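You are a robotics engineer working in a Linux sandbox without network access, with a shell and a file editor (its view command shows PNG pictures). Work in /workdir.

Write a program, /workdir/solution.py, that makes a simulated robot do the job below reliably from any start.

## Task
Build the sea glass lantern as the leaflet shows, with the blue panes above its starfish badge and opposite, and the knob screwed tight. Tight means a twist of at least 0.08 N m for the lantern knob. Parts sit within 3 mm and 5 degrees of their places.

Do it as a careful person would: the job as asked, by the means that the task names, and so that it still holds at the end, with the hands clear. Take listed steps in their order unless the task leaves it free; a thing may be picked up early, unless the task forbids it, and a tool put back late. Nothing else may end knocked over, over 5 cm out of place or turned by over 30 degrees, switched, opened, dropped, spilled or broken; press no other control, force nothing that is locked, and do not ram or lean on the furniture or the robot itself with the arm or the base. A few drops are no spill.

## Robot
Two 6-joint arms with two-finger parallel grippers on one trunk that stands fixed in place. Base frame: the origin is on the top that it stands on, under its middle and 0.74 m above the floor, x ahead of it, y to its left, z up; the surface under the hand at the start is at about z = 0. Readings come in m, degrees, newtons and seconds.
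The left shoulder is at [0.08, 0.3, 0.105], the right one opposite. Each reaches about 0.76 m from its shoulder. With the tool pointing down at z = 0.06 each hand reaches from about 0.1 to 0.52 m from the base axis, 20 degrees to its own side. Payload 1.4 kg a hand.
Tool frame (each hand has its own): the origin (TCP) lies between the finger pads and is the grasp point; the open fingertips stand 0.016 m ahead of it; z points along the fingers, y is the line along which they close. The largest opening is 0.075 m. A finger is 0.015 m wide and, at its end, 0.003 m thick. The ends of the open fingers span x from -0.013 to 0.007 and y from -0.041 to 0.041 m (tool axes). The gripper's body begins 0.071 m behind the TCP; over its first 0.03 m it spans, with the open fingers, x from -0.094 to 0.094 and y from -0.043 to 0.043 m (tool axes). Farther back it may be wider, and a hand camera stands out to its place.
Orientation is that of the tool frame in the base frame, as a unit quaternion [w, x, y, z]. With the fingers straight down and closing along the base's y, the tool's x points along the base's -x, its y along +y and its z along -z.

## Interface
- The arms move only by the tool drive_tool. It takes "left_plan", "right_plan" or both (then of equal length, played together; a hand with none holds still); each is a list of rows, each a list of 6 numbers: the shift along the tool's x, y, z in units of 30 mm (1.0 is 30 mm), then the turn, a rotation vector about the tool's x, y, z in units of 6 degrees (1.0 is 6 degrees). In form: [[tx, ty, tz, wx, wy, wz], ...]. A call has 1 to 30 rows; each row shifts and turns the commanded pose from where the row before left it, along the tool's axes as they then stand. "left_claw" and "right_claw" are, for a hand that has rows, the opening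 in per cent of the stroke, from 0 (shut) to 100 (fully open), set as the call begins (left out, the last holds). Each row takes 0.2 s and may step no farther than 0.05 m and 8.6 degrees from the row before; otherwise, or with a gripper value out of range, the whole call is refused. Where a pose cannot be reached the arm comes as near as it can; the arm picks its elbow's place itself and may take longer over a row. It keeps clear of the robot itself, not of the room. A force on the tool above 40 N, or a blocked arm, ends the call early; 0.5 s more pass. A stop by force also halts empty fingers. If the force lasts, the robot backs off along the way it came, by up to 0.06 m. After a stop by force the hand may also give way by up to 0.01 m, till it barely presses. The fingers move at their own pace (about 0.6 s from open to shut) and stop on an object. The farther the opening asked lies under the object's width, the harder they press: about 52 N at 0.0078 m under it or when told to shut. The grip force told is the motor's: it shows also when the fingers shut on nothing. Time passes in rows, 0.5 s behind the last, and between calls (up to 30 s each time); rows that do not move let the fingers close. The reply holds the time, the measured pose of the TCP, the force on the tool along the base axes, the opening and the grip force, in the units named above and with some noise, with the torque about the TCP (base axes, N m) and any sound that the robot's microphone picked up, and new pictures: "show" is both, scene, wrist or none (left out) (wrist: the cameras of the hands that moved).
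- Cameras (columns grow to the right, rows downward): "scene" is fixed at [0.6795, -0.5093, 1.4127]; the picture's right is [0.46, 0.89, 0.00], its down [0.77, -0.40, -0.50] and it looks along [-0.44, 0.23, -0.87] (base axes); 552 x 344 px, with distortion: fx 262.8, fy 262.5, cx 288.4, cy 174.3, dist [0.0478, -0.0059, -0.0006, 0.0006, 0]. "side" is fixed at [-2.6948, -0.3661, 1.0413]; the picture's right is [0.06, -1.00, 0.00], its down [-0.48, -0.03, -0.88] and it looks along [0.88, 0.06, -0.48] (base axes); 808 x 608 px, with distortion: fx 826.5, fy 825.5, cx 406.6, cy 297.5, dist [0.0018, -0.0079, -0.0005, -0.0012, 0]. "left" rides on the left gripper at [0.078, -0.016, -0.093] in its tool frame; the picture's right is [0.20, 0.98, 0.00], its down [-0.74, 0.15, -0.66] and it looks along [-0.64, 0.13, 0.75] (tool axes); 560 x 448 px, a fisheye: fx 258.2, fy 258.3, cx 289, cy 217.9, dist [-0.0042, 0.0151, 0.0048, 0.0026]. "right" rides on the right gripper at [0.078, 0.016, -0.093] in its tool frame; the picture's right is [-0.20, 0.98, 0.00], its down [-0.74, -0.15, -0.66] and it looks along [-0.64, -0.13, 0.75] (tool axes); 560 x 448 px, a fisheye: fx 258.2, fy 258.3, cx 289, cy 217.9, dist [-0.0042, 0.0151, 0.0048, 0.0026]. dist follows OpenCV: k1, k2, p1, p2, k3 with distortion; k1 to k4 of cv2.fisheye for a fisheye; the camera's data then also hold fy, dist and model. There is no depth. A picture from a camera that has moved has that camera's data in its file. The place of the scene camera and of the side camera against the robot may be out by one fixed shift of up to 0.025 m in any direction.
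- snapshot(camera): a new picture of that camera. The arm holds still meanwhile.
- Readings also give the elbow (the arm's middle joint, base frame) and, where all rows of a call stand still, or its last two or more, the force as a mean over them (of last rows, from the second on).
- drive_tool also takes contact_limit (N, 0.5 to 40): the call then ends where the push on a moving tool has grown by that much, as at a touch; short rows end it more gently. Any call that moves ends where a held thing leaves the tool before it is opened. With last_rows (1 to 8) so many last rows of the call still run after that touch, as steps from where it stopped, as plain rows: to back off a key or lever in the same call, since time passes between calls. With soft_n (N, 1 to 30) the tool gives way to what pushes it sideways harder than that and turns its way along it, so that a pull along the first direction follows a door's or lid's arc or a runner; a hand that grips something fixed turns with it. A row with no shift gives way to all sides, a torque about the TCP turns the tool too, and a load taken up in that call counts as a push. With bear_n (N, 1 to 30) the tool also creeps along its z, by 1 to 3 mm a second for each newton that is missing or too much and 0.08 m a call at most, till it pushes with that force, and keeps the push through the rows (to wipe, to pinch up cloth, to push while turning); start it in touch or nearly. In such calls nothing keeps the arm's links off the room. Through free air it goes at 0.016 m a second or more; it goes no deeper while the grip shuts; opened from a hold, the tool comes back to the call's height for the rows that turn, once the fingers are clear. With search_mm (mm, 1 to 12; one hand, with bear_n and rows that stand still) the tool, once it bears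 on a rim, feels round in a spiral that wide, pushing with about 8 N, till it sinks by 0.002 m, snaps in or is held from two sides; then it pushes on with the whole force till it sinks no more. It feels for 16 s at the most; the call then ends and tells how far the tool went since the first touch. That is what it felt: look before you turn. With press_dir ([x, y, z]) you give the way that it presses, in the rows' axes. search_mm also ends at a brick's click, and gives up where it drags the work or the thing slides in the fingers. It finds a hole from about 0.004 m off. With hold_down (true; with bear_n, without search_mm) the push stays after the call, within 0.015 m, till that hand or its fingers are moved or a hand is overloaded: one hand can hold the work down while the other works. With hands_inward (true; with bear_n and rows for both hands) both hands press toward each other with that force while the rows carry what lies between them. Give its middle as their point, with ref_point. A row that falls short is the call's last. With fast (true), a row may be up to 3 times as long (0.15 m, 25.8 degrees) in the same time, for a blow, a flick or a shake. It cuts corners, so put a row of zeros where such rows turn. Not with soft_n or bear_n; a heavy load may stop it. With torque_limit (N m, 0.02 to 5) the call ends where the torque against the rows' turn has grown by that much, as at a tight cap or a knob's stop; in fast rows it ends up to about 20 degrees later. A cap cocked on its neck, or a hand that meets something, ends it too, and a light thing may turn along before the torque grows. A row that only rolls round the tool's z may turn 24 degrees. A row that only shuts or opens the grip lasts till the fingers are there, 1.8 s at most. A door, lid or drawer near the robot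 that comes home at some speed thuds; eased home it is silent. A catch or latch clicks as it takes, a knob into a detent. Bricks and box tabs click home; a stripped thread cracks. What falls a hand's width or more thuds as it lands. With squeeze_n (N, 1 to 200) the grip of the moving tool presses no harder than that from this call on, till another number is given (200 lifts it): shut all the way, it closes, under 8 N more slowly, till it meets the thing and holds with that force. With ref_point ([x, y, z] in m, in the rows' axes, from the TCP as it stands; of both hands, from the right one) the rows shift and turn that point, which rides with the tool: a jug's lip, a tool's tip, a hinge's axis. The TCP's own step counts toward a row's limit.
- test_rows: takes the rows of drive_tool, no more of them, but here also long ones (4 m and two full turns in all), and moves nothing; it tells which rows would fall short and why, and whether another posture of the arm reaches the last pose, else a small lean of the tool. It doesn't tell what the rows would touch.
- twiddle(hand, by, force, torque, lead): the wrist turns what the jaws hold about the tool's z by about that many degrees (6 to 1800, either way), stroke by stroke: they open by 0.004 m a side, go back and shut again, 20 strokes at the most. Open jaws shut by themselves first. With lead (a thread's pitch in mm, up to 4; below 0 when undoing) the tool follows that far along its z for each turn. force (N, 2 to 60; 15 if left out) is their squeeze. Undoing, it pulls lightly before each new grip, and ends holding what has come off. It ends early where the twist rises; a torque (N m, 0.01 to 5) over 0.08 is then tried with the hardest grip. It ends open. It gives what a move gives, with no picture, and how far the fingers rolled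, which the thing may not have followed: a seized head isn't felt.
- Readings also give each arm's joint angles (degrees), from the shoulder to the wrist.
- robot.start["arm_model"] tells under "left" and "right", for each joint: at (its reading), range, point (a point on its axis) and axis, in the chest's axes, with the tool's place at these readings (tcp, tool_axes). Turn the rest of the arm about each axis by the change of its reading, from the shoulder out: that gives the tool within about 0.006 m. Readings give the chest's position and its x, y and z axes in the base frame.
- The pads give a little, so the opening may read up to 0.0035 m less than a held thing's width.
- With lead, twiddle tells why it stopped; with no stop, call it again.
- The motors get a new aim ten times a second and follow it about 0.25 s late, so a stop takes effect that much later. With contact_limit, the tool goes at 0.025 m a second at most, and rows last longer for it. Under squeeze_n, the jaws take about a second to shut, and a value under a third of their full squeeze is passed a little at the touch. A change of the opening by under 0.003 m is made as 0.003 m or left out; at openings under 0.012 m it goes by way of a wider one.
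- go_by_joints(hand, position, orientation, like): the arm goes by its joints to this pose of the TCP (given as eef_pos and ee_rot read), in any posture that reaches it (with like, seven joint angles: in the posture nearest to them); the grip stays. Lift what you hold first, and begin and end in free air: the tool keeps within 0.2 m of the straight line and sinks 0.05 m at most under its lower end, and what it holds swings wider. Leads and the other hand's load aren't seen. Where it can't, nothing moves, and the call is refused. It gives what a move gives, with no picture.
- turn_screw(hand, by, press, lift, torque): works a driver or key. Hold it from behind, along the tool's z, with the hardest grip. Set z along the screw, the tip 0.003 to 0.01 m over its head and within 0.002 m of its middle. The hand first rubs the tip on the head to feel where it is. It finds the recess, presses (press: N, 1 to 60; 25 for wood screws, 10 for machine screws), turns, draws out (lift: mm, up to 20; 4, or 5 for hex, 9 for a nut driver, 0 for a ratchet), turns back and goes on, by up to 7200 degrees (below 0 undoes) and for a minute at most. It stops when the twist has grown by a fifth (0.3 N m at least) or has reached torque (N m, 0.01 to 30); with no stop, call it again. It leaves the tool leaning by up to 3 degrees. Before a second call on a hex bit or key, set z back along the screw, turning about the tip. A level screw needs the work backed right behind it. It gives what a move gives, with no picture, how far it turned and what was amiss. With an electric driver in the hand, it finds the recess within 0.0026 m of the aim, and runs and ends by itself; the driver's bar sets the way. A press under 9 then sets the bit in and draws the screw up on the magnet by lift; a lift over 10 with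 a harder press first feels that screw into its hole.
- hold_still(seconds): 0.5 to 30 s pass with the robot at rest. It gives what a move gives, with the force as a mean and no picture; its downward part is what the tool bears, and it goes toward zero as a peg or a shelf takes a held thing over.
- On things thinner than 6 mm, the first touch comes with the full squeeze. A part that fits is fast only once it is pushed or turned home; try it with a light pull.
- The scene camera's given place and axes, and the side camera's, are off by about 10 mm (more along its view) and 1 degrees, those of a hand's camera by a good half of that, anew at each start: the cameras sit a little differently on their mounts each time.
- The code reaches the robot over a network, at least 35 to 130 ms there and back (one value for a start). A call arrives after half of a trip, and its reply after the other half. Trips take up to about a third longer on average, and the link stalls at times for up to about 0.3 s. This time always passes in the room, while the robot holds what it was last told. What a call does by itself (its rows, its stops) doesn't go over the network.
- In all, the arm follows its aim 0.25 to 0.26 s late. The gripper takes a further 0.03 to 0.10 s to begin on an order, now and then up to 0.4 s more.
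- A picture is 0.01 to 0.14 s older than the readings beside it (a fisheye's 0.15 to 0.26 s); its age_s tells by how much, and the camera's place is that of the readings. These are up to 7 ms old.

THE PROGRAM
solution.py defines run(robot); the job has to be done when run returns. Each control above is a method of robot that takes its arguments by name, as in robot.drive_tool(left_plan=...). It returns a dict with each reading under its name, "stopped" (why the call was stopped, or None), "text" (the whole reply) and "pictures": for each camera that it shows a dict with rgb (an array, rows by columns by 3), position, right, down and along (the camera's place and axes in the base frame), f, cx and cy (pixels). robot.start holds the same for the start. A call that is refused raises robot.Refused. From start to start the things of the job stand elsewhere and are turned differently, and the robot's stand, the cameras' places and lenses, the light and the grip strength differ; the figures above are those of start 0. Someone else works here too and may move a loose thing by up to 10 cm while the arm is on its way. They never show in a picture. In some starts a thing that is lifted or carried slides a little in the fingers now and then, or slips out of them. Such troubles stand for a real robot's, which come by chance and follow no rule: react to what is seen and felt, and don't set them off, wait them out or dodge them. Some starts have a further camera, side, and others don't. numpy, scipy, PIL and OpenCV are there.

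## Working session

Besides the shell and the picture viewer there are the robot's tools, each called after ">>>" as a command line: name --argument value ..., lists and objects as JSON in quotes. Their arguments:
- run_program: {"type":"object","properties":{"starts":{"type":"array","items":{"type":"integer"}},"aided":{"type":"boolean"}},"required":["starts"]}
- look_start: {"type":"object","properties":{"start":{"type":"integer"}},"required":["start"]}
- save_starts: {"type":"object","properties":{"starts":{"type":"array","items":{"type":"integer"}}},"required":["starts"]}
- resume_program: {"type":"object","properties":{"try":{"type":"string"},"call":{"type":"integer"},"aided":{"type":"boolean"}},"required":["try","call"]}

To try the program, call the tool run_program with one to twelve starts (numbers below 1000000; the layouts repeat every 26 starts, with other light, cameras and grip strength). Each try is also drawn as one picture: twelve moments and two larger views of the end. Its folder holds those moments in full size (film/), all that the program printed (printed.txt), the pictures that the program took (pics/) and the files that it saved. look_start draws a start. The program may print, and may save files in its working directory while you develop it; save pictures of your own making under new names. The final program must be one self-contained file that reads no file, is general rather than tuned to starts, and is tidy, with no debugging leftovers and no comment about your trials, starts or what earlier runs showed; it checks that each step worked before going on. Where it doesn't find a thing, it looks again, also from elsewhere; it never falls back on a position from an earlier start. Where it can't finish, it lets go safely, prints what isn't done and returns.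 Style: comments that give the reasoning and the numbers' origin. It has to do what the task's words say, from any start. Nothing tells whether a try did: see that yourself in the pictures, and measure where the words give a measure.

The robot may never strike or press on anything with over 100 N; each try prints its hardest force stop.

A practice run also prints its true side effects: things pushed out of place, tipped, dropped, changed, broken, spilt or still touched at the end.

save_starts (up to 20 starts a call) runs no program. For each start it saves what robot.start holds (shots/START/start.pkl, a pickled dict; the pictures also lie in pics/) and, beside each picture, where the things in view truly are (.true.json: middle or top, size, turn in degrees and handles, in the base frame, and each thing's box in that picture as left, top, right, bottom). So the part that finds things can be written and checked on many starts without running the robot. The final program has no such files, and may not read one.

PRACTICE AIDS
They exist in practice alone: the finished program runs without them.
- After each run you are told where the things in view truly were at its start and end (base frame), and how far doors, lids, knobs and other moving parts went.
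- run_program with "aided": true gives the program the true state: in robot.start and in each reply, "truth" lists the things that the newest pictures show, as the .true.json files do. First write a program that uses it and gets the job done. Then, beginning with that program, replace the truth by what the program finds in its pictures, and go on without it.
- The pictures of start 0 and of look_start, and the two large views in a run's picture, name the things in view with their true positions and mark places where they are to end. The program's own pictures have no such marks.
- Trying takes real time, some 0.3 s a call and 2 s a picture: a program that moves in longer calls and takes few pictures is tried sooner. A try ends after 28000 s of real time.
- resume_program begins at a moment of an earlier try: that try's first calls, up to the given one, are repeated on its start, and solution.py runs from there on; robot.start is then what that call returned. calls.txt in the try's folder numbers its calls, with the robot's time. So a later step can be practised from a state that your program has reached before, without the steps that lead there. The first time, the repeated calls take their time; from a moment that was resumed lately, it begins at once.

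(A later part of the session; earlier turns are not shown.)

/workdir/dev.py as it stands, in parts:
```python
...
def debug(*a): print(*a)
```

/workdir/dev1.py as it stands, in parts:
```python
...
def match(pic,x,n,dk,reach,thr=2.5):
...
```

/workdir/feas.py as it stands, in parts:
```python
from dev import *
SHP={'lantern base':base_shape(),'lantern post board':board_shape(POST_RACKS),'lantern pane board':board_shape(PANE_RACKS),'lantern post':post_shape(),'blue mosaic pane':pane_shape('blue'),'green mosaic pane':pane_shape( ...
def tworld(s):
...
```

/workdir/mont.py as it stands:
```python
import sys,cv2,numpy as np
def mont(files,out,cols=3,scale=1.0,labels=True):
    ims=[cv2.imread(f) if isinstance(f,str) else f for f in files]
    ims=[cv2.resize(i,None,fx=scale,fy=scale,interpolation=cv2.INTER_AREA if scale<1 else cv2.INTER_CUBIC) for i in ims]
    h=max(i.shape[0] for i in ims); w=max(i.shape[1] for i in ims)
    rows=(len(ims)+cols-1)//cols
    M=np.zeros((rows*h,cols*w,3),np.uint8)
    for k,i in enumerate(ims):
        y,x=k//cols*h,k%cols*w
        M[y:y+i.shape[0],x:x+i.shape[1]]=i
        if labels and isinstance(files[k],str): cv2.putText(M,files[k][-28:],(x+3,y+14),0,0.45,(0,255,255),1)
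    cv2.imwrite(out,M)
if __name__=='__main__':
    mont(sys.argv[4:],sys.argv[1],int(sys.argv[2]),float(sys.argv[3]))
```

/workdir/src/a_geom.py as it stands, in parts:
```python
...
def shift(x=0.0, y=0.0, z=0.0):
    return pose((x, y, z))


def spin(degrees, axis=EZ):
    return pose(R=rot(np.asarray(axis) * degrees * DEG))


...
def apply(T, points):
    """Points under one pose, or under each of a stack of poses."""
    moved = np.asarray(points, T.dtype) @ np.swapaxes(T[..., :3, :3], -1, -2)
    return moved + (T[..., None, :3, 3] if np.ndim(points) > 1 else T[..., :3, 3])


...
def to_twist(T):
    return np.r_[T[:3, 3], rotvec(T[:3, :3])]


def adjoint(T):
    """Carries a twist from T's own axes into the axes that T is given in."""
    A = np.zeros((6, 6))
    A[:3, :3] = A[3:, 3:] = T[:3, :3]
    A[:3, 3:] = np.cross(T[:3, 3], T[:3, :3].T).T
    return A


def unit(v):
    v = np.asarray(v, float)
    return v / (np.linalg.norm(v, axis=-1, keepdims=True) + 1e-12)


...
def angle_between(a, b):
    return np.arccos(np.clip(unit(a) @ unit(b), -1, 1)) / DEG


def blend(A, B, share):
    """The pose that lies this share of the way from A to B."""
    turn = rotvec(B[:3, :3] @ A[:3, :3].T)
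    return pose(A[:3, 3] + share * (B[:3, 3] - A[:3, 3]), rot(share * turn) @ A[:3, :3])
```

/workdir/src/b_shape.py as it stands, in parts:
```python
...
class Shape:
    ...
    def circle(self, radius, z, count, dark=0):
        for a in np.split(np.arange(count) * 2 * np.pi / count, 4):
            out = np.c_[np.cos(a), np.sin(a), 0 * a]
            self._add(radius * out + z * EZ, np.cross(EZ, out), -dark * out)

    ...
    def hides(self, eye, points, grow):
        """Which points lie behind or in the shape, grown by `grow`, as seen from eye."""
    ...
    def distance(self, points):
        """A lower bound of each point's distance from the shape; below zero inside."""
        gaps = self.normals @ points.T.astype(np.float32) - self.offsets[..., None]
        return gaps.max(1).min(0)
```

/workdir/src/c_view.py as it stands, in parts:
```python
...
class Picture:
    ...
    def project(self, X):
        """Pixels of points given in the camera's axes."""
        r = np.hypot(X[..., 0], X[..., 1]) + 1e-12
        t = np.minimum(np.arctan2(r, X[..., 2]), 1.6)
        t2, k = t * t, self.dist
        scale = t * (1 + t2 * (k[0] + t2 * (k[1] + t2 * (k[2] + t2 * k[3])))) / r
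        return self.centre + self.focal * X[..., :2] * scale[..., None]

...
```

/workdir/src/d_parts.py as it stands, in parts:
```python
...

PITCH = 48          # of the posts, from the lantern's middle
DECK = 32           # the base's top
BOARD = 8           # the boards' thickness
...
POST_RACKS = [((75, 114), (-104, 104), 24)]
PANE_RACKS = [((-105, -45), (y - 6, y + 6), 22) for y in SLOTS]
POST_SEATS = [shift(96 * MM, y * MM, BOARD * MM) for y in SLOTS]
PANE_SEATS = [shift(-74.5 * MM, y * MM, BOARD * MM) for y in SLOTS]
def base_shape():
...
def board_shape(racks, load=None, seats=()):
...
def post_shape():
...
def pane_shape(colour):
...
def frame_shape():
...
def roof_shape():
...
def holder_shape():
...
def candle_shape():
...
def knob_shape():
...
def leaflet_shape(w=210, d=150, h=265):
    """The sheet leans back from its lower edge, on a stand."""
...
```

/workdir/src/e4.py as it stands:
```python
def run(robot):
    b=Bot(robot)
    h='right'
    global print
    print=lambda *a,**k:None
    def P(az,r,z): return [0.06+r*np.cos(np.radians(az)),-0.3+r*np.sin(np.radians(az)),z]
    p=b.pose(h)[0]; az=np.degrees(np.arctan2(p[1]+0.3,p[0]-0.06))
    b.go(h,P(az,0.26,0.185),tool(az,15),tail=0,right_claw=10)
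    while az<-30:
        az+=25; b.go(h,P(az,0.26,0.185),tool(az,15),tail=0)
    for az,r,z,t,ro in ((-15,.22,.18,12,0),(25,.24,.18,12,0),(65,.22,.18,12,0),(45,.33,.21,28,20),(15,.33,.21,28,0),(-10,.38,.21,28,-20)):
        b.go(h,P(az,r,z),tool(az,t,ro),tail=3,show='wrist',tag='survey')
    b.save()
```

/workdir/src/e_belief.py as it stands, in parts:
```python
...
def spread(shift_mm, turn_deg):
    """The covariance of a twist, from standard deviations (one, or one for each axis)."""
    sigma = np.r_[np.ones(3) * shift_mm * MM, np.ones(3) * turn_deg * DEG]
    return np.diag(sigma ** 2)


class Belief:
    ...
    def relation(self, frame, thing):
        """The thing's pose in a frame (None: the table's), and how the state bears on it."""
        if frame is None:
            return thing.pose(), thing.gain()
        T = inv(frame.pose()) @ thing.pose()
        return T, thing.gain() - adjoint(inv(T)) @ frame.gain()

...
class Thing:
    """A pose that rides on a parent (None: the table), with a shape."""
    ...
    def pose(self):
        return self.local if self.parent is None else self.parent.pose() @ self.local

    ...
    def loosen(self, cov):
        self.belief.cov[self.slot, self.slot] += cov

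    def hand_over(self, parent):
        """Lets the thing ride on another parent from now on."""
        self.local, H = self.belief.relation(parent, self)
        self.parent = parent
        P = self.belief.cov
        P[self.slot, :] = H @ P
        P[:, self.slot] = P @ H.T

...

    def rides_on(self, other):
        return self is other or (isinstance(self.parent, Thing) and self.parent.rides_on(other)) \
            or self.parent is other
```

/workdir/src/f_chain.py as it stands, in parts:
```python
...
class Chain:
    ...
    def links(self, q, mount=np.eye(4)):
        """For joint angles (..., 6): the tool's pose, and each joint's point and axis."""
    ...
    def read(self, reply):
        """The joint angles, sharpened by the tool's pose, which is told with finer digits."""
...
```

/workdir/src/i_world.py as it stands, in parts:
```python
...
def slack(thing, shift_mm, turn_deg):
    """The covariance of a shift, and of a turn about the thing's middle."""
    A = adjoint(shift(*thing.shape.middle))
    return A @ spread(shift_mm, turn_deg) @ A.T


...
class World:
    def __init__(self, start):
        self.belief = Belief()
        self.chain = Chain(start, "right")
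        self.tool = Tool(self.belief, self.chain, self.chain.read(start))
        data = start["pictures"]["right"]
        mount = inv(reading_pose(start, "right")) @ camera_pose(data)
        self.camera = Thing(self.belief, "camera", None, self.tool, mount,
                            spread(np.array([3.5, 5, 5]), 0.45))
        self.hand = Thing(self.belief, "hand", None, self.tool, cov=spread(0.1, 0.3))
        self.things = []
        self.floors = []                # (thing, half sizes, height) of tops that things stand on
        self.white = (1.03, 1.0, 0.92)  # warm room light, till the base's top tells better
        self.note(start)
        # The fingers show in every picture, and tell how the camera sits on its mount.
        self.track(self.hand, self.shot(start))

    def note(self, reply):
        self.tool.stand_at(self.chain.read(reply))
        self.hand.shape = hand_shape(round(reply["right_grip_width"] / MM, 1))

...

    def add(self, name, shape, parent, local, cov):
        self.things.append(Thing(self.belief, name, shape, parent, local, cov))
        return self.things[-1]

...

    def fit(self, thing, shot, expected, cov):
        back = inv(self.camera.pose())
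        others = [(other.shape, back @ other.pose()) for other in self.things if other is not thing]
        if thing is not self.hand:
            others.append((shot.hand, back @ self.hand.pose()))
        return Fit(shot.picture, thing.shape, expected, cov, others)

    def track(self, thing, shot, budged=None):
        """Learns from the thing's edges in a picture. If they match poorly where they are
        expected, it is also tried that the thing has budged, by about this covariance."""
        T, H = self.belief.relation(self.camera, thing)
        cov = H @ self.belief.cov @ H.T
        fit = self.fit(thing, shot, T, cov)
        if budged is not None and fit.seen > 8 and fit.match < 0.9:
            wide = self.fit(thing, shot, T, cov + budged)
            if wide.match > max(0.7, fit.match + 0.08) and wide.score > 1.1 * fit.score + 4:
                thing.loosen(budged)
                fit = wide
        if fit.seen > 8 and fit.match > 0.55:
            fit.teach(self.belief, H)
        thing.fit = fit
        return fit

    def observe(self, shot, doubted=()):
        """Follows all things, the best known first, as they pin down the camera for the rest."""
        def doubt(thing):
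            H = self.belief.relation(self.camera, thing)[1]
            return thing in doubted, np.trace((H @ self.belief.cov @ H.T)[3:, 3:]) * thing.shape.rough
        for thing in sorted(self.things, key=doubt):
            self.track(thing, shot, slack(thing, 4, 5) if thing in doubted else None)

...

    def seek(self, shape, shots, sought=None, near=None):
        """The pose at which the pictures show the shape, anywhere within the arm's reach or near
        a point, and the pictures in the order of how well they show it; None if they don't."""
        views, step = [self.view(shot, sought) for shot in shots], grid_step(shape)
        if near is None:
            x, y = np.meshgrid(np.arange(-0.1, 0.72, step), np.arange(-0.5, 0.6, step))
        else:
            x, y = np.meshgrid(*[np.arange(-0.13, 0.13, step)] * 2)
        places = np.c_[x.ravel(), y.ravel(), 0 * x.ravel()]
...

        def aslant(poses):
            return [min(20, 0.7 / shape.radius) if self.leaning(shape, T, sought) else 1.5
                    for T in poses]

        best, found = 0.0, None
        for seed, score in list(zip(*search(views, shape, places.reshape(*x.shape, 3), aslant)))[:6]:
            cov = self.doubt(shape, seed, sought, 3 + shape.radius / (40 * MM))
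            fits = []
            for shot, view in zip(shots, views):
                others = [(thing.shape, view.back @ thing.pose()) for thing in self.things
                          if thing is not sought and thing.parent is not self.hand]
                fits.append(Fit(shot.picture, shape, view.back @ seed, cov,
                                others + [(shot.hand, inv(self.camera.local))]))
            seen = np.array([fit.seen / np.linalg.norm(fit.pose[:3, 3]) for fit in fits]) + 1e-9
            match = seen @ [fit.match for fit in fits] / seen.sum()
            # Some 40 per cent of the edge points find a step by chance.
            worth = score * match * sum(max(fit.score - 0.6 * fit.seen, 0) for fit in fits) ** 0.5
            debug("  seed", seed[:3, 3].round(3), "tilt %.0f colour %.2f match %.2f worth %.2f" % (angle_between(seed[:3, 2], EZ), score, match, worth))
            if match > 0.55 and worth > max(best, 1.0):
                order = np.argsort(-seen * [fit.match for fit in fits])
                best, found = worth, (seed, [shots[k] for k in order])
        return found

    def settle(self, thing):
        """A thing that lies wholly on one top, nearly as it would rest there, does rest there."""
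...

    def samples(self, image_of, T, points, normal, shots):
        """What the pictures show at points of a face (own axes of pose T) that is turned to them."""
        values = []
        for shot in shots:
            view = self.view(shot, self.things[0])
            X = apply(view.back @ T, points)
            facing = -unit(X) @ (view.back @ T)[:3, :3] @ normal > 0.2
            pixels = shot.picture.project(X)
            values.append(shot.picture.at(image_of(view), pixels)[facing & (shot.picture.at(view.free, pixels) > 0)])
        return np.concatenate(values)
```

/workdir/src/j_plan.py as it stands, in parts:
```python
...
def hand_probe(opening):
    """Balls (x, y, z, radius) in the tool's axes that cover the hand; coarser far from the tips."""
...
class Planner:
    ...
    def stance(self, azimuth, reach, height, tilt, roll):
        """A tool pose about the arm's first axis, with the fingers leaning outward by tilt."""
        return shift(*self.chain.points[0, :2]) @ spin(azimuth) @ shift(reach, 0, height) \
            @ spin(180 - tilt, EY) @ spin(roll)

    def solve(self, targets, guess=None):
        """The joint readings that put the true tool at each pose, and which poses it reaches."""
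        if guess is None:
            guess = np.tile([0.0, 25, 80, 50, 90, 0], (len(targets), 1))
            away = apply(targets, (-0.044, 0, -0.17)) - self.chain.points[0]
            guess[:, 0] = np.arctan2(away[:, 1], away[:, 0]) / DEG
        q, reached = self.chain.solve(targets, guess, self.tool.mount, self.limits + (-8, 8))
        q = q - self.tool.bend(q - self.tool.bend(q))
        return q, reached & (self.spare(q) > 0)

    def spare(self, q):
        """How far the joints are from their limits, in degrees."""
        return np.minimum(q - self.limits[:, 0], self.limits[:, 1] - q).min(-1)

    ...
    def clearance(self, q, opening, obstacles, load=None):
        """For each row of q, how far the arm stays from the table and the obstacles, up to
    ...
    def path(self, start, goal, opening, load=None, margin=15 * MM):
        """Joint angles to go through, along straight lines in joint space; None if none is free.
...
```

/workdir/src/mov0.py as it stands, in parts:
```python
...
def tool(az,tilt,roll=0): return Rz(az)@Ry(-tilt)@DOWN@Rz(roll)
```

```bash
cd /workdir
cat > src/k_arm.py <<'E'


# ----------------------------------------------------------------------------------------------
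# Driving the right arm.
# ----------------------------------------------------------------------------------------------

class Trouble(Exception):
    """A step did not go as it should."""


class Arm:
    # By how many degrees friction keeps each joint behind its command (measured).
    LAG = np.array([0.1, 0.2, 0.2, 0.5, 0.45, 0.55])

    def __init__(self, robot, world, planner):
        self.robot, self.world, self.planner = robot, world, planner
        self.chain, self.tool = world.chain, world.tool
        self.aim = self.tool.q.copy()       # the joint angles of the commanded pose
        self.droop = np.zeros(6)            # where the joints would rest, from it, without friction
        self.reply = robot.start
        self.held = None

    @property
    def opening(self):
        return self.reply["right_grip_width"]

    @property
    def load(self):
        return self.held and (self.held.shape, self.held.local)

    def send(self, rows, **options):
        """One call. After a stop or a guided push the robot aims at where it stands."""
        self.reply = self.robot.drive_tool(right_plan=np.round(rows, 5).tolist(), **options)
        self.world.note(self.reply)
        if self.reply["stopped"] or "bear_n" in options or "soft_n" in options:
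            self.aim = self.tool.q.copy()
        debug_call(self, rows, options)
        return self.reply["stopped"]

    def run(self, aims, rest=0, **options):
        """Commands these joint angles, one for each row, and then stands for some rows."""
        poses = self.chain.links(np.vstack([self.aim, *aims]))[0]
        rows = [to_twist(inv(a) @ b) / np.repeat([30 * MM, 6 * DEG], 3)
                for a, b in zip(poses, poses[1:])] + [np.zeros(6)] * rest
        for first in range(0, len(rows), 30):
            if len(aims):
                self.aim = aims[min(first + 30, len(aims)) - 1]
            last = first + 30 >= len(rows)
            stopped = self.send(rows[first:first + 30],
                                **{k: v for k, v in options.items() if last or k != "show"})
            if stopped:
                return stopped
        return None

    def follow(self, route, pace=35 * MM, rest=1, **options):
        """Goes along straight lines in joint space, leading each joint by its lag."""
        aims, at = [], self.tool.q
        lead = self.aim + self.droop - at
        for goal in route:
            way = self.chain.links(np.linspace(at, goal, 9))[0]
            steps = np.array([to_twist(inv(a) @ b) for a, b in zip(way, way[1:])])
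            count = 8 * max(np.linalg.norm(steps[:, :3], axis=1).max() / pace,
                            np.linalg.norm(steps[:, 3:], axis=1).max() / min(6 * DEG, pace / 0.2))
            moves = np.abs(goal - at) > 0.08
            lead = np.where(moves, self.LAG * np.sign(goal - at), lead)
            count = max(int(np.ceil(count)), int(np.abs(goal - at).max() / 10) + 1)
            aims += list(np.linspace(at, goal, count + 1)[1:] + lead - self.droop)
            far, at = np.abs(goal - at) > 1.5, goal
        stopped = self.run(aims, rest, **options)
        if not stopped and "contact_limit" not in options:
            self.droop += 0.6 * far * (self.tool.q - at)
        return stopped

    def straight(self, goal, step=10 * MM):
        """The joint angles along a straight line to a pose of the tool."""
        start = self.tool.pose()
        twist = to_twist(inv(start) @ goal)
        count = int(max(np.linalg.norm(twist[:3]) / step, np.linalg.norm(twist[3:]) / (4 * DEG))) + 1
        route, reached = self.planner.solve(
            np.array([blend(start, goal, (k + 1) / count) for k in range(count)]), self.tool.q, 2.0)
        if not reached.all():
            raise Trouble("the arm cannot go straight there")
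        return route

    def slide(self, goal, pace=12 * MM, **options):
        return self.follow(self.straight(goal, pace), 1.2 * pace, **options)

    def travel(self, goal, opening=None, **options):
        """Goes to joint angles by a free way; empty fingers take the opening on the way."""
        wide = max(self.opening, opening or 0)
        for margin in (20 * MM, 10 * MM):
            route = self.planner.path(self.tool.q, goal, wide, self.load, margin)
            if route is not None:
                break
        else:
            raise Trouble("no free way")
        if opening is not None:
            options["right_claw"] = self.claw(opening)
        if self.follow(route, **options):
            raise Trouble("stopped on the way: %s" % self.reply["stopped"])

    def claw(self, opening):
        return float(np.clip(100 * opening / STROKE, 0, 100))

    def set_fingers(self, opening, **options):
        self.run([], 2, right_claw=self.claw(opening), **options)

    def shot(self):
        """The picture of the last call, or a new one."""
        pictures = self.reply.get("pictures") or {}
        if "right" not in pictures:
            self.run([], 1, show="wrist")
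        return self.world.shot(self.reply)

    def look(self, *doubted):
        shot = self.shot()
        self.world.observe(shot, doubted)
        debug_look(self, shot)
        return shot
E
python - <<'E'
p='/workdir/src/j_plan.py'; s=open(p).read()
s=s.replace('''def solve(self, targets, guess=None):''','''def solve(self, targets, guess=None, leeway=0.0):''').replace('(self.spare(q) > 0)','(self.spare(q) > -leeway)')
open(p,'w').write(s)
p='/workdir/src/d_parts.py'; s=open(p).read()
s=s.replace('''PITCH = 48 ''','''STROKE = 75 * MM    # the fingers' largest opening
PITCH = 48 ''')
open(p,'w').write(s)
E
cat > src/l_kit.py <<'E'


# ----------------------------------------------------------------------------------------------
# Finding the kit.
# ----------------------------------------------------------------------------------------------

# Stances (azimuth, reach, height, tilt, roll) from which the camera sees all that the arm can
# reach. They lie high over the tallest part, so they are safe before anything has been seen.
SURVEY = [(-15, 0.22, 0.18, 12, 0), (25, 0.24, 0.18, 12, 0), (65, 0.22, 0.18, 12, 0),
          (45, 0.33, 0.21, 28, 20), (15, 0.33, 0.21, 28, 0), (-10, 0.38, 0.21, 28, -20)]
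SECOND_SURVEY = [(-45, 0.28, 0.2, 22, 0), (0, 0.3, 0.2, 22, 25), (35, 0.17, 0.17, 5, 0),
                 (85, 0.2, 0.18, 12, 0), (65, 0.33, 0.21, 28, 0), (-25, 0.42, 0.22, 35, 0)]


class Kit:
    """The things on the bench. The base's axes are turned so that its badge faces along -y."""

    def __init__(self, world, arm):
        self.world, self.arm = world, arm
        self.shots, self.surveys = [], [SURVEY, SECOND_SURVEY]
        self.survey()
        self.base = self.insist("base", self.find_base)
        self.insist("starfish badge", self.find_badge)
        self.find("leaflet", leaflet_shape(), needed=False)
        # Large things first: once known, they are masked out in the search for the others.
        self.roof = self.find("roof", roof_shape())
        self.frame = self.find("top frame", frame_shape())
        self.panes = self.find_board("pane", PANE_RACKS, pane_shape("glass"), PANE_SEATS)
        self.posts = self.find_board("post", POST_RACKS, post_shape(), POST_SEATS)
        self.holder = self.find("candle holder", holder_shape())
        self.candle = self.find("candle", candle_shape())
        self.knob = self.find("knob", knob_shape())
        for thing in (self.roof, self.frame, self.holder, self.candle, self.knob):
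            world.settle(thing)
        self.sort_panes()

    def survey(self):
        arm, planner = self.arm, self.arm.planner
        stances = np.array([planner.stance(*stance) for stance in self.surveys.pop(0)])
        route = planner.solve(stances)[0]
        if not self.shots:
            # Up first, then round.
            rise = planner.stance(arm.tool.q[0], 0.26, 0.185, 15, 0)
            arm.follow(planner.solve(rise[None])[0], rest=0, right_claw=arm.claw(8 * MM))
        for q in route:
            arm.travel(q, rest=3, show="wrist")
            self.shots.append(arm.look())

    def insist(self, name, attempt, needed=True):
        """What the attempt finds in the pictures so far, or else in more from elsewhere."""
        while True:
            found = attempt()
            if found or (not self.surveys and not needed):
                return found
            if not self.surveys:
                raise Trouble("the %s is not to be seen" % name)
            self.survey()

    def find_base(self):
        # Till the base has shown how the arm errs, the pictures are too far apart to be joined.
        world, shape = self.world, base_shape()
        for shot in self.shots[1:] + self.shots[:1]:
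            found = world.seek(shape, [shot], least=0.8)
            if found:
                base = world.add("base", shape)
                order = sorted(self.shots, key=lambda other: np.abs(other.q - shot.q).sum())
                world.place(base, (found[0], order))
                world.floors.append((base, (68 * MM, 68 * MM), DECK * MM))
                spots = MM * np.array([(x, y, DECK) for x in (-55, -35, 0, 35, 55) for y in (-36, 36)])
                white = np.median(world.samples(base, spots, EZ, self.shots)[0], 0)
                world.white = white / white[1]
                return base
        return None

    def find_badge(self):
        """The badge is a blue plate, 40 mm wide, round the starfish in the middle of one side."""
        spots = MM * np.array([(x, -68, z) for x in (-15, -11, 11, 15) for z in (19, 23, 27)])
        for turn in (spin(90 * k) for k in range(4)):
            blue = self.world.samples(self.base, apply(turn, spots), -turn[:3, 1], self.shots)[1]["blue"]
            if blue.sum() > 0.4 * (len(blue) + 5):
                self.base.turn(turn)
                return True
        return False

    def find(self, name, shape, needed=True):
        found = self.insist(name, lambda: self.world.seek(shape, self.shots), needed)
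        if found:
            thing = self.world.add(name, shape)
            self.world.place(thing, found)
            return thing
        return None

    def find_board(self, name, racks, shape, seats):
        """A board is sought together with the four parts that stand in its racks."""
        world = self.world
        found = self.insist(name + " board",
                            lambda: world.seek(board_shape(racks, shape, seats), self.shots))
        board = world.add(name + " board", board_shape(racks))
        parts = [world.add(name, shape, board, seat, spread(np.array([1.5, 0.7, 0.3]), 1))
                 for seat in seats]
        world.place(board, found, parts)
        world.floors.append((board, (130 * MM, 120 * MM), BOARD * MM))
        return parts

    def sort_panes(self):
        spots = MM * np.array([(x, 0, z) for x in range(-32, 33, 8) for z in range(30, 88, 8)])
        blueness = []
        for pane in self.panes:
            faces = [self.world.samples(pane, spots, side * EY, self.shots)[1] for side in (-1, 1)]
            blue, green = (sum(face[colour].sum() for face in faces) for colour in ("blue", "green"))
            blueness.append((blue + 1) / (blue + green + 2))
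        debug("blueness", np.round(blueness, 2))
        for rank, k in enumerate(np.argsort(blueness)):
            colour = "green" if rank < 2 else "blue"
            self.panes[k].name, self.panes[k].shape = colour + " pane", pane_shape(colour)
E
python - <<'E'
p='/workdir/src/i_world.py'; s=open(p).read()
i=s.index('    def samples(')
s=s[:i]+'''    def samples(self, thing, points, normal, shots):
        """The pixels at points of one of the thing's faces, in the pictures that show that face,
        and how well they agree with each colour."""
        rgb, colours = [], []
        for shot in shots:
            view = self.view(shot, thing)
            T = view.back @ thing.pose()
            X = apply(T, points)
            seen = -unit(X) @ T[:3, :3] @ normal > 0.2
            for shape, place in self.standing(view.back, shot, thing):
                seen &= ~shape.hides(inv(place)[:3, 3], apply(inv(place), X), 2 * MM)
            pixels = shot.picture.project(X[seen])
            pixels = pixels[shot.picture.at(shot.picture.valid, pixels) > 0]
            rgb.append(shot.picture.at(shot.picture.rgb, pixels))
            colours.append(shot.picture.at(view.colours, pixels))
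        return np.vstack(rgb), dict(zip(COLOURS, np.vstack(colours).T))
'''
s=s.replace('''    def add(self, name, shape, parent, local, cov):
        self.things.append(Thing(self.belief, name, shape, parent, local, cov))''','''    def add(self, name, shape, *where):
        self.things.append(Thing(self.belief, name, shape, *where))''')
s=s.replace('''    def fit(self, thing, shot, expected, cov):
        back = inv(self.camera.pose())
        others = [(other.shape, back @ other.pose()) for other in self.things if other is not thing]
        if thing is not self.hand:
            others.append((shot.hand, back @ self.hand.pose()))
        return Fit(shot.picture, thing.shape, expected, cov, others)
''','''    def standing(self, back, shot, but):
        """The shapes that may hide a thing, with their poses in the camera's axes."""
        hand = inv(self.camera.local) @ self.hand.local
        return [(shot.hand, hand)] * (but is not self.hand) + [
            (thing.shape, hand @ thing.local if thing.parent is self.hand else back @ thing.pose())
            for thing in self.things if thing is not but]
''')
s=s.replace('''        fit = self.fit(thing, shot, T, cov)
''','''        others = self.standing(inv(self.camera.pose()), shot, thing)
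        fit = Fit(shot.picture, thing.shape, T, cov, others)
''').replace('self.fit(thing, shot, T, cov + budged)','Fit(shot.picture, thing.shape, T, cov + budged, others)')
s=s.replace('''            fits = []
            for shot, view in zip(shots, views):
                others = [(thing.shape, view.back @ thing.pose()) for thing in self.things
                          if thing is not sought and thing.parent is not self.hand]
                fits.append(Fit(shot.picture, shape, view.back @ seed, cov,
                                others + [(shot.hand, inv(self.camera.local))]))
''','''            fits = [Fit(shot.picture, shape, view.back @ seed, cov,
                        self.standing(view.back, shot, sought)) for shot, view in zip(shots, views)]
''')
s=s.replace('sought=None, near=None):','sought=None, near=None, least=0.55):').replace('if match > 0.55 and worth','if match > least and worth')
open(p,'w').write(s)
p='/workdir/src/e_belief.py'; s=open(p).read()
s=s.replace('''    def hand_over(self, parent):''','''    def turn(self, T):
        """Takes other axes for a thing that looks the same in them."""
        self.local, A, P = self.local @ T, adjoint(inv(T)), self.belief.cov
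        P[self.slot, :] = A @ P[self.slot, :]
        P[:, self.slot] = P[:, self.slot] @ A.T

    def hand_over(self, parent):''')
i=s.index('    def rides_on')
s=s[:i].rstrip()+'\n'
open(p,'w').write(s)
E
grep -n "" /workdir/runs/006_start1/calls.txt | head -5; python - <<'E'
import pickle
l=pickle.load(open('/workdir/runs/006_start1/log.pkl','rb'))
for x in l:
    if x['stopped']: print(x['stopped']); print(x['text']); break
E
```

```text
1:1 2.0 s drive_tool
2:2 3.6 s drive_tool
3:3 4.7 s hold_still
4:4 5.8 s hold_still
5:5 8.4 s hold_still
stopped in row 3 (right hand): the force on the tool passed its limit at 52 N (the readings are from after the stop); the commanded pose is now the measured one
time: 152.6
left_eef_pos: [0.3084, 0.2961, 0.1342]
left_ee_rot: [0.003, -0.005, 1.0, -0.005]
left_ft_force: [0.0, 1.0, 0.5]
left_mean force: [-0.51, -0.17, 0.01]
left_torque: [0.0, 0.0, 0.01]
left_grip_width: 0.075
left_gripper_force: 0.0
left_joint angles: [0.3, 4.1, 0.0, 98.2, 77.4, 89.4, 0.9]
left_elbow: [0.0989, 0.2998, 0.368]
right_eef_pos: [0.3286, -0.4223, 0.0155]
right_ee_rot: [0.376, 0.159, 0.91, -0.074]
right_ft_force: [-11.1, 5.1, 13.5]
right_mean force: [-20.17, 10.9, 32.53]
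right_torque: [-0.01, 0.09, -0.06]
right_grip_width: 0.0
right_gripper_force: 0.1
right_joint angles: [-25.6, -15.8, 0.0, 154.0, -3.2, 86.7, -4.5]
right_elbow: [0.0128, -0.278, 0.3591]
right joints allow a turn about the tool's z of: [130.0, -120.0]
chest position: [-0.0, -0.0, 0.1049]
chest axes: [[1.0, 0.0, 0.0002], [0.0, 1.0, -0.0002], [-0.0002, 0.0002, 1.0]]
stops so far: 1, the hardest at 52 N
stopped in row 3 (right hand): the force on the tool passed its limit at 52 N (the readings are from after the stop); the commanded pose is now the measured one
```

```bash
cd /workdir; cat > src/m_grip.py <<'E'


# ----------------------------------------------------------------------------------------------
# Ways to hold each part, and the choice among them.
# ----------------------------------------------------------------------------------------------

def grip(tilt, lowest, along=0.0, across=0.0):
    """The hand in a part's axes: closing along y, leaning by tilt, with the fingers' lowest point
    at a height and their tips' middle at x = along, y = across (mm)."""
    T = spin(180 - tilt, EY)
    tips = apply(T, MM * np.array([(7, 0, 16), (-13, 0, 16)]))
    return shift(along * MM - apply(T, (0, 0, 6 * MM))[0], across * MM,
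                 lowest * MM - tips[:, 2].min()) @ T


def round_grip(tilt, middle):
    """As grip, for any tilt: the pads close on a round part's axis, at this height (mm)."""
    return shift(z=middle * MM) @ spin(180 - tilt, EY) @ shift(2 * MM, 0, -9 * MM)


class Handling:
    """grips: (hand in the part's axes, cost). width: of the part between the pads; gap: how much
    wider they open; squeeze (N); lift: how far it must go straight up to be free; entry: how far
    above its seat it first meets the lantern."""

    def __init__(self, grips, width, gap, squeeze, lift, entry):
        self.grips = np.array([T for T, _ in grips])
        self.costs = np.array([cost for _, cost in grips], float)
        self.width, self.open, self.squeeze = width * MM, (width + gap) * MM, squeeze
        self.lift, self.entry = lift * MM, entry * MM


HOLDER = Handling([(grip(tilt, 8), abs(tilt) / 10) for tilt in (-20, -10, 0, 10, 20, 30)],
                  50, 22, 25, 15, 6)
CANDLE = Handling([(grip(tilt, 23), abs(tilt) / 10) for tilt in range(-50, 61, 10)],
                  38, 26, 20, 15, 19)
POST = Handling([(grip(tilt, low), tilt / 20 + (96 - low) / 20)
                 for tilt in range(20, 76, 3) for low in (96, 86)], 18, 24, 40, 24, 18.4)
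PANE = Handling([(grip(tilt, low), abs(tilt) / 30 + (70 - low) / 30)
                 for tilt in range(-50, 66, 5) for low in (70, 60, 50, 40)], 4, 18, 30, 22, 94)
FRAME = Handling([(grip(tilt, 1.5, 0, 48 * side), abs(tilt) / 15)
                  for tilt in range(-30, 46, 5) for side in (-1, 1)], 24, 20, 50, 15, 10)
ROOF = Handling([(grip(tilt, 36), abs(tilt) / 15) for tilt in range(-30, 56, 5)],
                35.2, 26, 40, 15, 9)
KNOB = Handling([(grip(tilt, 9), abs(tilt - 35) / 15) for tilt in range(20, 56, 5)],
                27, 26, 20, 15, 9)


def turns_of(shape):
    return np.array([spin(a) for a in np.arange(0, 360, shape.period or 15)])


def rate_grips(planner, thing, T, handling, rise, floor=(0.0,)):
    """The cost of each (turn, grip) for a part at pose T that also has to be carried `rise`
    straight up from there. The hand may let go at any of the heights in `floor`; the height
    chosen is returned too."""
    hands = (T @ turns_of(thing.shape)[:, None] @ handling.grips).reshape(-1, 4, 4)
    obstacles = planner.obstacles([thing])
    cost, let_go = np.full(len(hands), np.inf), np.zeros(len(hands))
    top, reached = planner.solve(shift(z=rise) @ hands)
    left = np.flatnonzero(reached)
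    room = np.full(len(hands), 0.0)
    room[left] = planner.clearance(top[left], handling.width, obstacles)
    left = left[room[left] > 1 * MM]
    for height in floor:
        if not len(left):
            break
        q, reached = planner.solve(shift(z=height) @ hands[left], top[left])
        gap = np.minimum(planner.clearance(q, handling.open, obstacles), room[left])
        spare = np.minimum(planner.spare(q), planner.spare(top[left]))
        own = 0.06 * np.maximum(10 - spare, 0) ** 2 + 0.12 * np.maximum(6 - gap / MM, 0) ** 2 \
            + 0.15 * height / MM + 0.002 * np.abs(q[:, 4:] - (90, 0)).sum(1)
        better = reached & (gap > 0.5 * MM) & (own < cost[left])
        cost[left[better]], let_go[left[better]] = own[better], height
        left = left[~(reached & (gap > 4 * MM))]
    return cost.reshape(-1, len(handling.grips)), let_go.reshape(-1, len(handling.grips))
E
cat > src/n_job.py <<'E'


class Job:
    def __init__(self, robot):
        self.world = World(robot.start)
        self.planner = Planner(self.world, robot.start)
        self.arm = Arm(robot, self.world, self.planner)
        self.kit = Kit(self.world, self.arm)

    def aside(self, hand, opening, distance, load=None):
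        """A pose from which the open hand can go straight to this one, or back."""
        planner, best, choice = self.planner, -np.inf, None
        obstacles = planner.obstacles()
        back = -hand[:3, 2]
        level = unit(back * (1, 1, 0))
        for k, way in enumerate((back, unit(back + EZ), EZ, unit(back + level))):
            poses = np.array([shift(*way * d) @ hand for d in np.linspace(0, distance, 9)[1:]])
            q, reached = planner.solve(poses)
            room = planner.clearance(q, opening, obstacles)
            worth = min(room.min(), 5 * MM) + 0.2 * min(room[-1], 15 * MM) - 0.2 * MM * k
            if reached.all() and worth > best:
                best, choice = worth, (poses[-1], q[-1])
        if choice is None or best < 0:
            raise Trouble("no way to the grip")
        return choice

    def choose(self, thing, handling, seats, floor=(0.0,)):
        planner = self.planner
        pick = rate_grips(planner, thing, thing.pose(), handling, handling.lift)[0]
        best = None
        for seat in seats:
            T = self.kit.base.pose() @ seat
            place, let_go = rate_grips(planner, thing, T, handling, handling.entry + 6 * MM, floor)
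            total = pick.min(0) + place.min(0) + handling.costs
            g = total.argmin()
            if best is None or total[g] < best[0]:
                turns, k = turns_of(thing.shape), place[:, g].argmin()
                best = total[g], turns[pick[:, g].argmin()], handling.grips[g], seat @ turns[k], let_go[k, g], seat
        debug("choose", thing.name, "cost %.1f" % best[0], "tilt %.0f" % (angle_between(best[2][:3, 2], -EZ) * np.sign(best[2][0, 2])), "let go", best[4], "pickable", np.isfinite(pick.min(0)).sum())
        if not np.isfinite(best[0]):
            raise Trouble("no grip")
        return best[1:]

    def pick(self, thing, handling, turn, hold):
        arm, world = self.arm, self.world
        thing.turn(turn)
        arm.travel(self.aside(thing.pose() @ hold, handling.open, 45 * MM)[1], handling.open, rest=3, show="wrist")
        arm.look(thing)
        arm.slide(self.aside(thing.pose() @ hold, handling.open, 15 * MM)[0], rest=3, show="wrist")
        arm.look(thing)
        arm.slide(thing.pose() @ hold, 6 * MM)
        debug("grip miss", to_twist(inv(thing.pose() @ hold) @ world.tool.pose()) / np.repeat([MM, DEG], 3))
        arm.run([], 6, right_claw=0, squeeze_n=handling.squeeze)
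        thing.hand_over(world.hand)
        arm.held = thing
        A = adjoint(thing.local @ np.eye(4))
        A = adjoint(inv(thing.local))
        thing.loosen(A @ spread(np.array([0.7, 2, 0.7]), np.array([2, 1, 2])) @ A.T)
        arm.slide(shift(z=handling.lift) @ world.tool.pose(), 6 * MM, rest=3, show="wrist")
        arm.look(thing)
        debug("in hand", to_twist(hold @ thing.local) / np.repeat([MM, DEG], 3), "opening", arm.opening)

    def miss(self, thing, seat):
        T, H = self.world.belief.relation(self.kit.base, thing)
        sd = np.sqrt(np.diag(H @ self.world.belief.cov @ H.T)) / np.repeat([MM, DEG], 3)
        e = to_twist(inv(seat) @ T) / np.repeat([MM, DEG], 3)
        debug("   miss", e.round(1), "sd", sd.round(1))
        return e

    def hand_for(self, thing, seat, up):
        return self.kit.base.pose() @ shift(z=up) @ seat @ inv(self.world.hand.local @ thing.local)

    def insert(self, thing, handling, seat, let_go):
        arm, world = self.arm, self.world
        for up in (20, 14, 10, 6):
            q, reached = self.planner.solve(self.hand_for(thing, seat, handling.entry + up * MM)[None])
            if reached[0]:
                break
        arm.travel(q[0], rest=3, show="wrist")
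        arm.look(thing)
        self.miss(thing, seat)
        for up in (4, 2.5):
            arm.slide(self.hand_for(thing, seat, handling.entry + up * MM), 5 * MM, rest=3, show="wrist")
            arm.look(thing)
            self.miss(thing, seat)
        stopped = arm.slide(self.hand_for(thing, seat, let_go - 3 * MM), 3 * MM, rest=3, show="wrist", contact_limit=10)
        self.miss(thing, seat)
        arm.look(thing)
        e = self.miss(thing, seat)
        down = world.tool.pose()[:3, :3].T @ -EZ
        if e[2] > let_go / MM + 4:
            arm.run([], 3, bear_n=12, search_mm=4, press_dir=down.tolist(), show="wrist")
            arm.look(thing)
            e = self.miss(thing, seat)
        elif not let_go:
            arm.run([], 6, bear_n=15, press_dir=down.tolist(), show="wrist")
            arm.look(thing)
            e = self.miss(thing, seat)
        arm.set_fingers(handling.open)
        thing.hand_over(self.kit.base)
        arm.held = None
        if let_go:
            thing.put(self.kit.base, seat, spread(1, 1))
        thing.loosen(slack(thing, 1, 1))
        arm.slide(self.aside(world.tool.pose(), handling.open, 45 * MM)[0], rest=3, show="wrist")
        arm.look(thing)
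        self.miss(thing, seat)

    def mount(self, thing, handling, seats, floor=(0.0,)):
        debug("=====", thing.name)
        turn, hold, seat, let_go, used = self.choose(thing, handling, seats, floor)
        self.pick(thing, handling, turn, hold)
        self.insert(thing, handling, seat, let_go)
        return used

    def build(self):
        kit, foot = self.kit, self.world.chain.points[0]
        self.mount(kit.holder, HOLDER, [shift(z=DECK * MM)])
        self.mount(kit.candle, CANDLE, [shift(*kit.holder.local[:2, 3], (DECK + 3) * MM)])
        far = lambda T: -np.linalg.norm(T[:2, 3] - foot[:2])
        sockets = sorted((shift(x * PITCH * MM, y * PITCH * MM, 13.6 * MM) for x, y in CORNERS),
                         key=lambda seat: far(kit.base.pose() @ seat))
        for post, seat in zip(sorted(kit.posts, key=lambda post: far(post.pose())), sockets):
            self.mount(post, POST, [seat])
        for k, colour in ((2, "blue"), (0, "blue"), (1, "green"), (3, "green")):
            pane = max((p for p in kit.panes if p.name.startswith(colour) and p.parent is not kit.base), key=lambda p: far(p.pose()))
            self.mount(pane, PANE, [spin(90 * k) @ shift(0, -PITCH * MM, DECK * MM)], np.arange(0, 51, 10) * MM)
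        self.mount(kit.frame, FRAME, [shift(z=126 * MM)])
        self.mount(kit.roof, ROOF, [shift(z=127 * MM)])
        self.mount(kit.knob, KNOB, [shift(z=179 * MM)])


def run(robot):
    try:
        Job(robot).build()
    except Trouble as trouble:
        print("not done:", trouble)
        debug("TROUBLE", trouble)
E
cat > src/z_debug.py <<'E'


import time as _time
np.set_printoptions(precision=2, suppress=True, linewidth=200)
_log = open("log.txt", "a")
_count = [0, 0]


def debug(*a):
    print(*a, file=_log, flush=True)


def debug_call(arm, rows, options):
    r = arm.reply
    _count[0] += 1
    text = [l for l in r["text"].split("\n") if l and not l.startswith(("left_", "right_", "chest", "time", "right joints", "left joints", "stops so"))]
    debug("  #%d t%.0f rows %d" % (_count[0], r["time"], len(rows)), " ".join("%s=%s" % (k[:7], v if not isinstance(v, float) else round(v, 1)) for k, v in options.items() if k not in ("show", "press_dir")),
          "F", np.array(r.get("right_mean force", r["right_ft_force"])).round(0), "w %.1f/%.0f" % (r["right_grip_width"] * 1e3, r["right_gripper_force"]), "dq", (arm.tool.q - arm.aim).round(1), " | ".join(dict.fromkeys(text))[:400])


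def debug_look(arm, shot):
    _count[1] += 1
    im = cv2.resize(shot.picture.rgb[..., ::-1].astype("u1"), None, fx=2, fy=2, interpolation=cv2.INTER_CUBIC)
    line = ""
    for t in arm.world.things:
        f = t.fit
        if f.seen > 8:
            line += " %s %.2f" % (t.name.split()[-1][:5], f.match) + ("(%.1f)" % (np.linalg.norm(f.step[:3]) * 1e3) if np.linalg.norm(f.step[:3]) > 0.001 else "")
        if hasattr(f, "outline"):
            for p, m in zip(f.outline.pixels, f.misses):
                cv2.circle(im, tuple(((p + 0.5) * 32 - 8).astype(int)), 16, (0, 255, 0) if abs(m) < 1 else (0, 0, 255), -1, cv2.LINE_AA, 4)
    cv2.imwrite("L%03d.jpg" % _count[1], im)
    debug("   L%d" % _count[1], line)
    import pickle
    pickle.dump(dict(call=_count[0], q=shot.q, camera=arm.world.camera.pose(), mount=arm.world.camera.local, opening=arm.opening, truth=arm.reply.get("truth"),
                     data={k: (np.asarray(v, "u1") if k == "rgb" else v) for k, v in arm.reply["pictures"]["right"].items()},
                     things=[(t.name, t.pose()) for t in arm.world.things]), open("L%03d.pkl" % _count[1], "wb"))
E
cat > build.py <<'E'
"""build.py [final|extra.py ...]: joins src/[a-y]_*.py into solution.py"""
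import glob,sys,re
text=''.join(open(f).read() for f in sorted(glob.glob('/workdir/src/[a-y]_*.py')))
if sys.argv[1:]==['final']:
    text=''.join(l for l in text.splitlines(True) if not re.match(r'\s*debug(_\w+)?\(',l))
else:
    text+=open('/workdir/src/z_debug.py').read()+''.join('\n\n'+open(f).read() for f in sys.argv[1:])
compile(text,'solution.py','exec')
open('/workdir/solution.py','w').write(text)
print(len(text.splitlines()),'lines')
E
cat >> dev.py <<'E'
def debug_call(*a): pass
def debug_look(*a): pass
E
cat > t4.py <<'E'
from feas import *
import dev
class K: pass
for s in (1,4):
    w,pl=tworld(s)
    j=Job.__new__(Job);j.world=w;j.planner=pl;j.kit=k=K()
    by=lambda n:[t for t in w.things if t.name.endswith(n)]
    k.base=by('base')[0];k.holder=by('holder')[0];k.candle=by('candle')[0];k.frame=by('frame')[0];k.roof=by('roof')[0];k.knob=by('knob')[0];k.posts=by('post');k.panes=by('pane')
    q0=[w.tool.q]
    def mount(thing,handling,seats,floor=(0.,)):
        t0=time.time()
        try:
            turn,hold,seat,let_go,used=j.choose(thing,handling,seats,floor)
            thing.turn(turn);t1=time.time()
            qa=j.aside(thing.pose()@hold,handling.open,.045)[1]
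            r=pl.path(q0[0],qa,handling.open,None,.02);t2=time.time()
            qb=pl.solve((shift(z=handling.lift)@thing.pose()@hold)[None])[0][0]
            qc=pl.solve((k.base.pose()@shift(z=handling.entry+.01)@seat@hold)[None])[0][0]
            thing.parent=w.hand;r2=pl.path(qb,qc,handling.width,(thing.shape,inv(hold)),.02);t3=time.time()
            thing.parent=k.base;thing.local=seat
            q0[0]=j.aside(shift(z=let_go)@thing.pose()@hold,handling.open,.045)[1]
            print('   paths',r and len(r),r2 and len(r2),'t %.1f %.1f %.1f'%(t1-t0,t2-t1,t3-t2),qb.round(),qc.round())
        except Trouble as e: print('  ',e);thing.parent=k.base;thing.local=seats[0]
    j.mount=mount;j.build()
E
python t4.py
```

```text
choose brass candle holder cost 0.2 tilt 0 let go 0.0 pickable 6
   paths 2 2 t 0.2 0.1 0.2 [ 52.  13. 108.  59.  90.  36.] [20. 30. 78. 72. 90.  5.]
choose battery candle cost 0.1 tilt 0 let go 0.0 pickable 10
   paths 2 2 t 0.3 0.1 0.1 [ 43.  13. 105.  62.  90.  -3.] [ 27.  24.  81.  75.  90. -63.]
choose lantern post cost 3.7 tilt 68 let go 0.0 pickable 7
   paths 3 2 t 0.1 0.1 0.2 [  7.  55.  43.  26. 137.  26.] [  4.  -4. 126.  -4.  53. -18.]
choose lantern post cost 3.2 tilt 56 let go 0.0 pickable 3
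   paths 2 2 t 0.1 0.1 0.2 [  1.  50.  43.  41. 127.  30.] [ 23. -11. 124.  14.  72. -13.]
choose lantern post cost 2.4 tilt 44 let go 0.0 pickable 21
   paths 2 2 t 0.1 0.1 0.1 [ -6.  50.  35.  58. 116.  30.] [ -1.  -8. 112.  42.  60. -37.]
choose lantern post cost 2.1 tilt 38 let go 0.0 pickable 28
   paths 2 2 t 0.1 0.1 0.2 [-12.  45.  43.  59. 109.  27.] [ 19. -18. 118.  45.  74. -21.]
choose blue mosaic pane cost 5.8 tilt -50 let go 0.0 pickable 94
   paths 3 3 t 0.2 0.2 2.3 [ 45.  18. 111.  52.  40.  88.] [ 46.  24.  79.  79. 140. -88.]
choose blue mosaic pane cost 3.0 tilt 50 let go 0.0 pickable 75
   paths 2 3 t 0.2 0.2 0.4 [ 52.  37.  63.  72.  40. -80.] [ 35.   1.  87.  80. 139.  75.]
choose green mosaic pane cost 1.3 tilt 30 let go 0.0 pickable 94
   paths 3 2 t 0.2 0.2 0.3 [ 67.   1. 106.  61.  62. -66.] [ 10.  12.  70.  73.  73. -32.]
choose green mosaic pane cost 1.1 tilt 25 let go 0.0 pickable 92
   paths 2 2 t 0.1 0.1 0.2 [ 63.  27.  73.  73.  66. -71.] [ 26.   6.  76.  74.  82. -18.]
choose lantern top frame cost 1.9 tilt -20 let go 0.0 pickable 24
   paths 2 2 t 0.1 0.1 0.7 [ 65.  27.  95.  64. 109. -70.] [  35.    2.   99.   76.  110. -101.]
choose lantern roof cost 1.9 tilt 25 let go 0.0 pickable 8
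   paths 2 2 t 0.0 0.1 0.4 [  1.  49.  46.  66.  73. -41.] [ 18.   9.  79.  70.  79. -25.]
choose lantern knob cost 0.0 tilt 35 let go 0.0 pickable 7
   paths 3 3 t 0.2 0.2 0.3 [ -4.  17. 106.  21.  89.  -2.] [21. -1. 87. 59. 94.  5.]
choose brass candle holder cost inf tilt -20 let go 0.0 pickable 0
   no grip
choose battery candle cost 0.0 tilt 0 let go 0.0 pickable 11
   paths 2 2 t 0.3 0.1 0.1 [ 26.  -2. 121.  61.  90.   3.] [ 12.  25.  79.  76.  90. -18.]
choose lantern post cost 3.5 tilt 65 let go 0.0 pickable 9
   paths 3 2 t 0.1 0.1 0.2 [ -1.  55.  41.  27. 129.  22.] [ -8.  -3. 121.  10.  44. -29.]
choose lantern post cost 3.1 tilt 53 let go 0.0 pickable 3
   paths 2 2 t 0.1 0.1 0.2 [ -7.  55.  32.  47. 119.  25.] [ 10. -14. 123.  24.  63. -23.]
choose lantern post cost 2.6 tilt 47 let go 0.0 pickable 20
   paths 2 2 t 0.1 0.1 0.1 [-13.  48.  41.  49. 113.  23.] [ 12.  -7. 112.  45. 128.  46.]
choose lantern post cost 2.3 tilt 41 let go 0.0 pickable 26
   paths 2 2 t 0.1 0.1 0.3 [-20.  47.  41.  54. 106.  20.] [ -0. -21. 120.  50.  62. -37.]
choose blue mosaic pane cost 2.0 tilt 45 let go 0.0 pickable 94
   paths 3 2 t 0.2 0.1 0.9 [ 49.  -1. 112.  66.  45. -85.] [ 26.  14.  72.  77. 132.  65.]
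choose blue mosaic pane cost 1.6 tilt 35 let go 0.0 pickable 91
   paths 2 2 t 0.2 0.1 0.7 [ 52.  24.  79.  73.  55. -82.] [ 14.  -3.  87.  76. 120.  54.]
choose green mosaic pane cost 1.3 tilt 30 let go 0.0 pickable 94
   paths 2 2 t 0.2 0.1 0.3 [ 61. -14. 119.  66.  61. -72.] [ -2.  13.  69.  77.  68. -43.]
choose green mosaic pane cost 1.1 tilt 25 let go 0.0 pickable 92
   paths 2 1 t 0.2 0.1 0.0 [ 58.  12.  93.  70.  66. -76.] [ 13.   1.  81.  76.  77. -29.]
choose lantern top frame cost 3.0 tilt 10 let go 0.0 pickable 29
   paths 2 2 t 0.1 0.1 0.4 [ 49.  18. 102.  50.  91.   4.] [ 17.  11.  83.  77.  85. -27.]
choose lantern roof cost 1.9 tilt 25 let go 0.0 pickable 6
   paths 2 2 t 0.0 0.1 0.5 [ -7.  52.  40.  72.  71. -49.] [  6.   6.  81.  73.  74. -37.]
choose lantern knob cost 0.1 tilt 35 let go 0.0 pickable 7
   paths 3 3 t 0.1 0.2 0.5 [-18.  14. 109.  30.  67. -37.] [ 8. -5. 91. 59. 86. -6.]
```

```bash
cd /workdir; python - <<'E'
p='/workdir/src/m_grip.py'; s=open(p).read()
s=s.replace('''        gap = np.minimum(planner.clearance(q, handling.open, obstacles), room[left])
''','''        gap = np.min([room[left]] + [planner.clearance(q, opening, obstacles)
                                     for opening in (handling.width, handling.open)], 0)
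''')
s=s.replace('''    def __init__(self, grips, width, gap, squeeze, lift, entry):
''','''    def __init__(self, shape, grips, width, gap, squeeze, lift, entry):
        balls = hand_probe(round(width) + 4)
        grips = [(T, cost) for T, cost in grips
                 if (shape.distance(apply(T, balls[:, :3])) > balls[:, 3] / 2).all()]
''')
for n,sh in (('HOLDER','holder_shape()'),('CANDLE','candle_shape()'),('POST','post_shape()'),('PANE','pane_shape("glass")'),('FRAME','frame_shape()'),('ROOF','roof_shape()'),('KNOB','knob_shape()')):
    s=s.replace(n+' = Handling(',n+' = Handling('+sh+', ')
open(p,'w').write(s)
E
python t4.py | grep pane; python build.py
```

```text
choose blue mosaic pane cost 8.7 tilt 60 let go 0.02 pickable 94
choose blue mosaic pane cost 3.2 tilt 50 let go 0.0 pickable 75
choose green mosaic pane cost 1.3 tilt 30 let go 0.0 pickable 94
choose green mosaic pane cost 1.1 tilt 25 let go 0.0 pickable 92
choose blue mosaic pane cost 2.0 tilt 45 let go 0.0 pickable 94
choose blue mosaic pane cost 1.6 tilt 35 let go 0.0 pickable 91
choose green mosaic pane cost 1.3 tilt 30 let go 0.0 pickable 94
choose green mosaic pane cost 1.1 tilt 25 let go 0.0 pickable 92
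1856 lines
```

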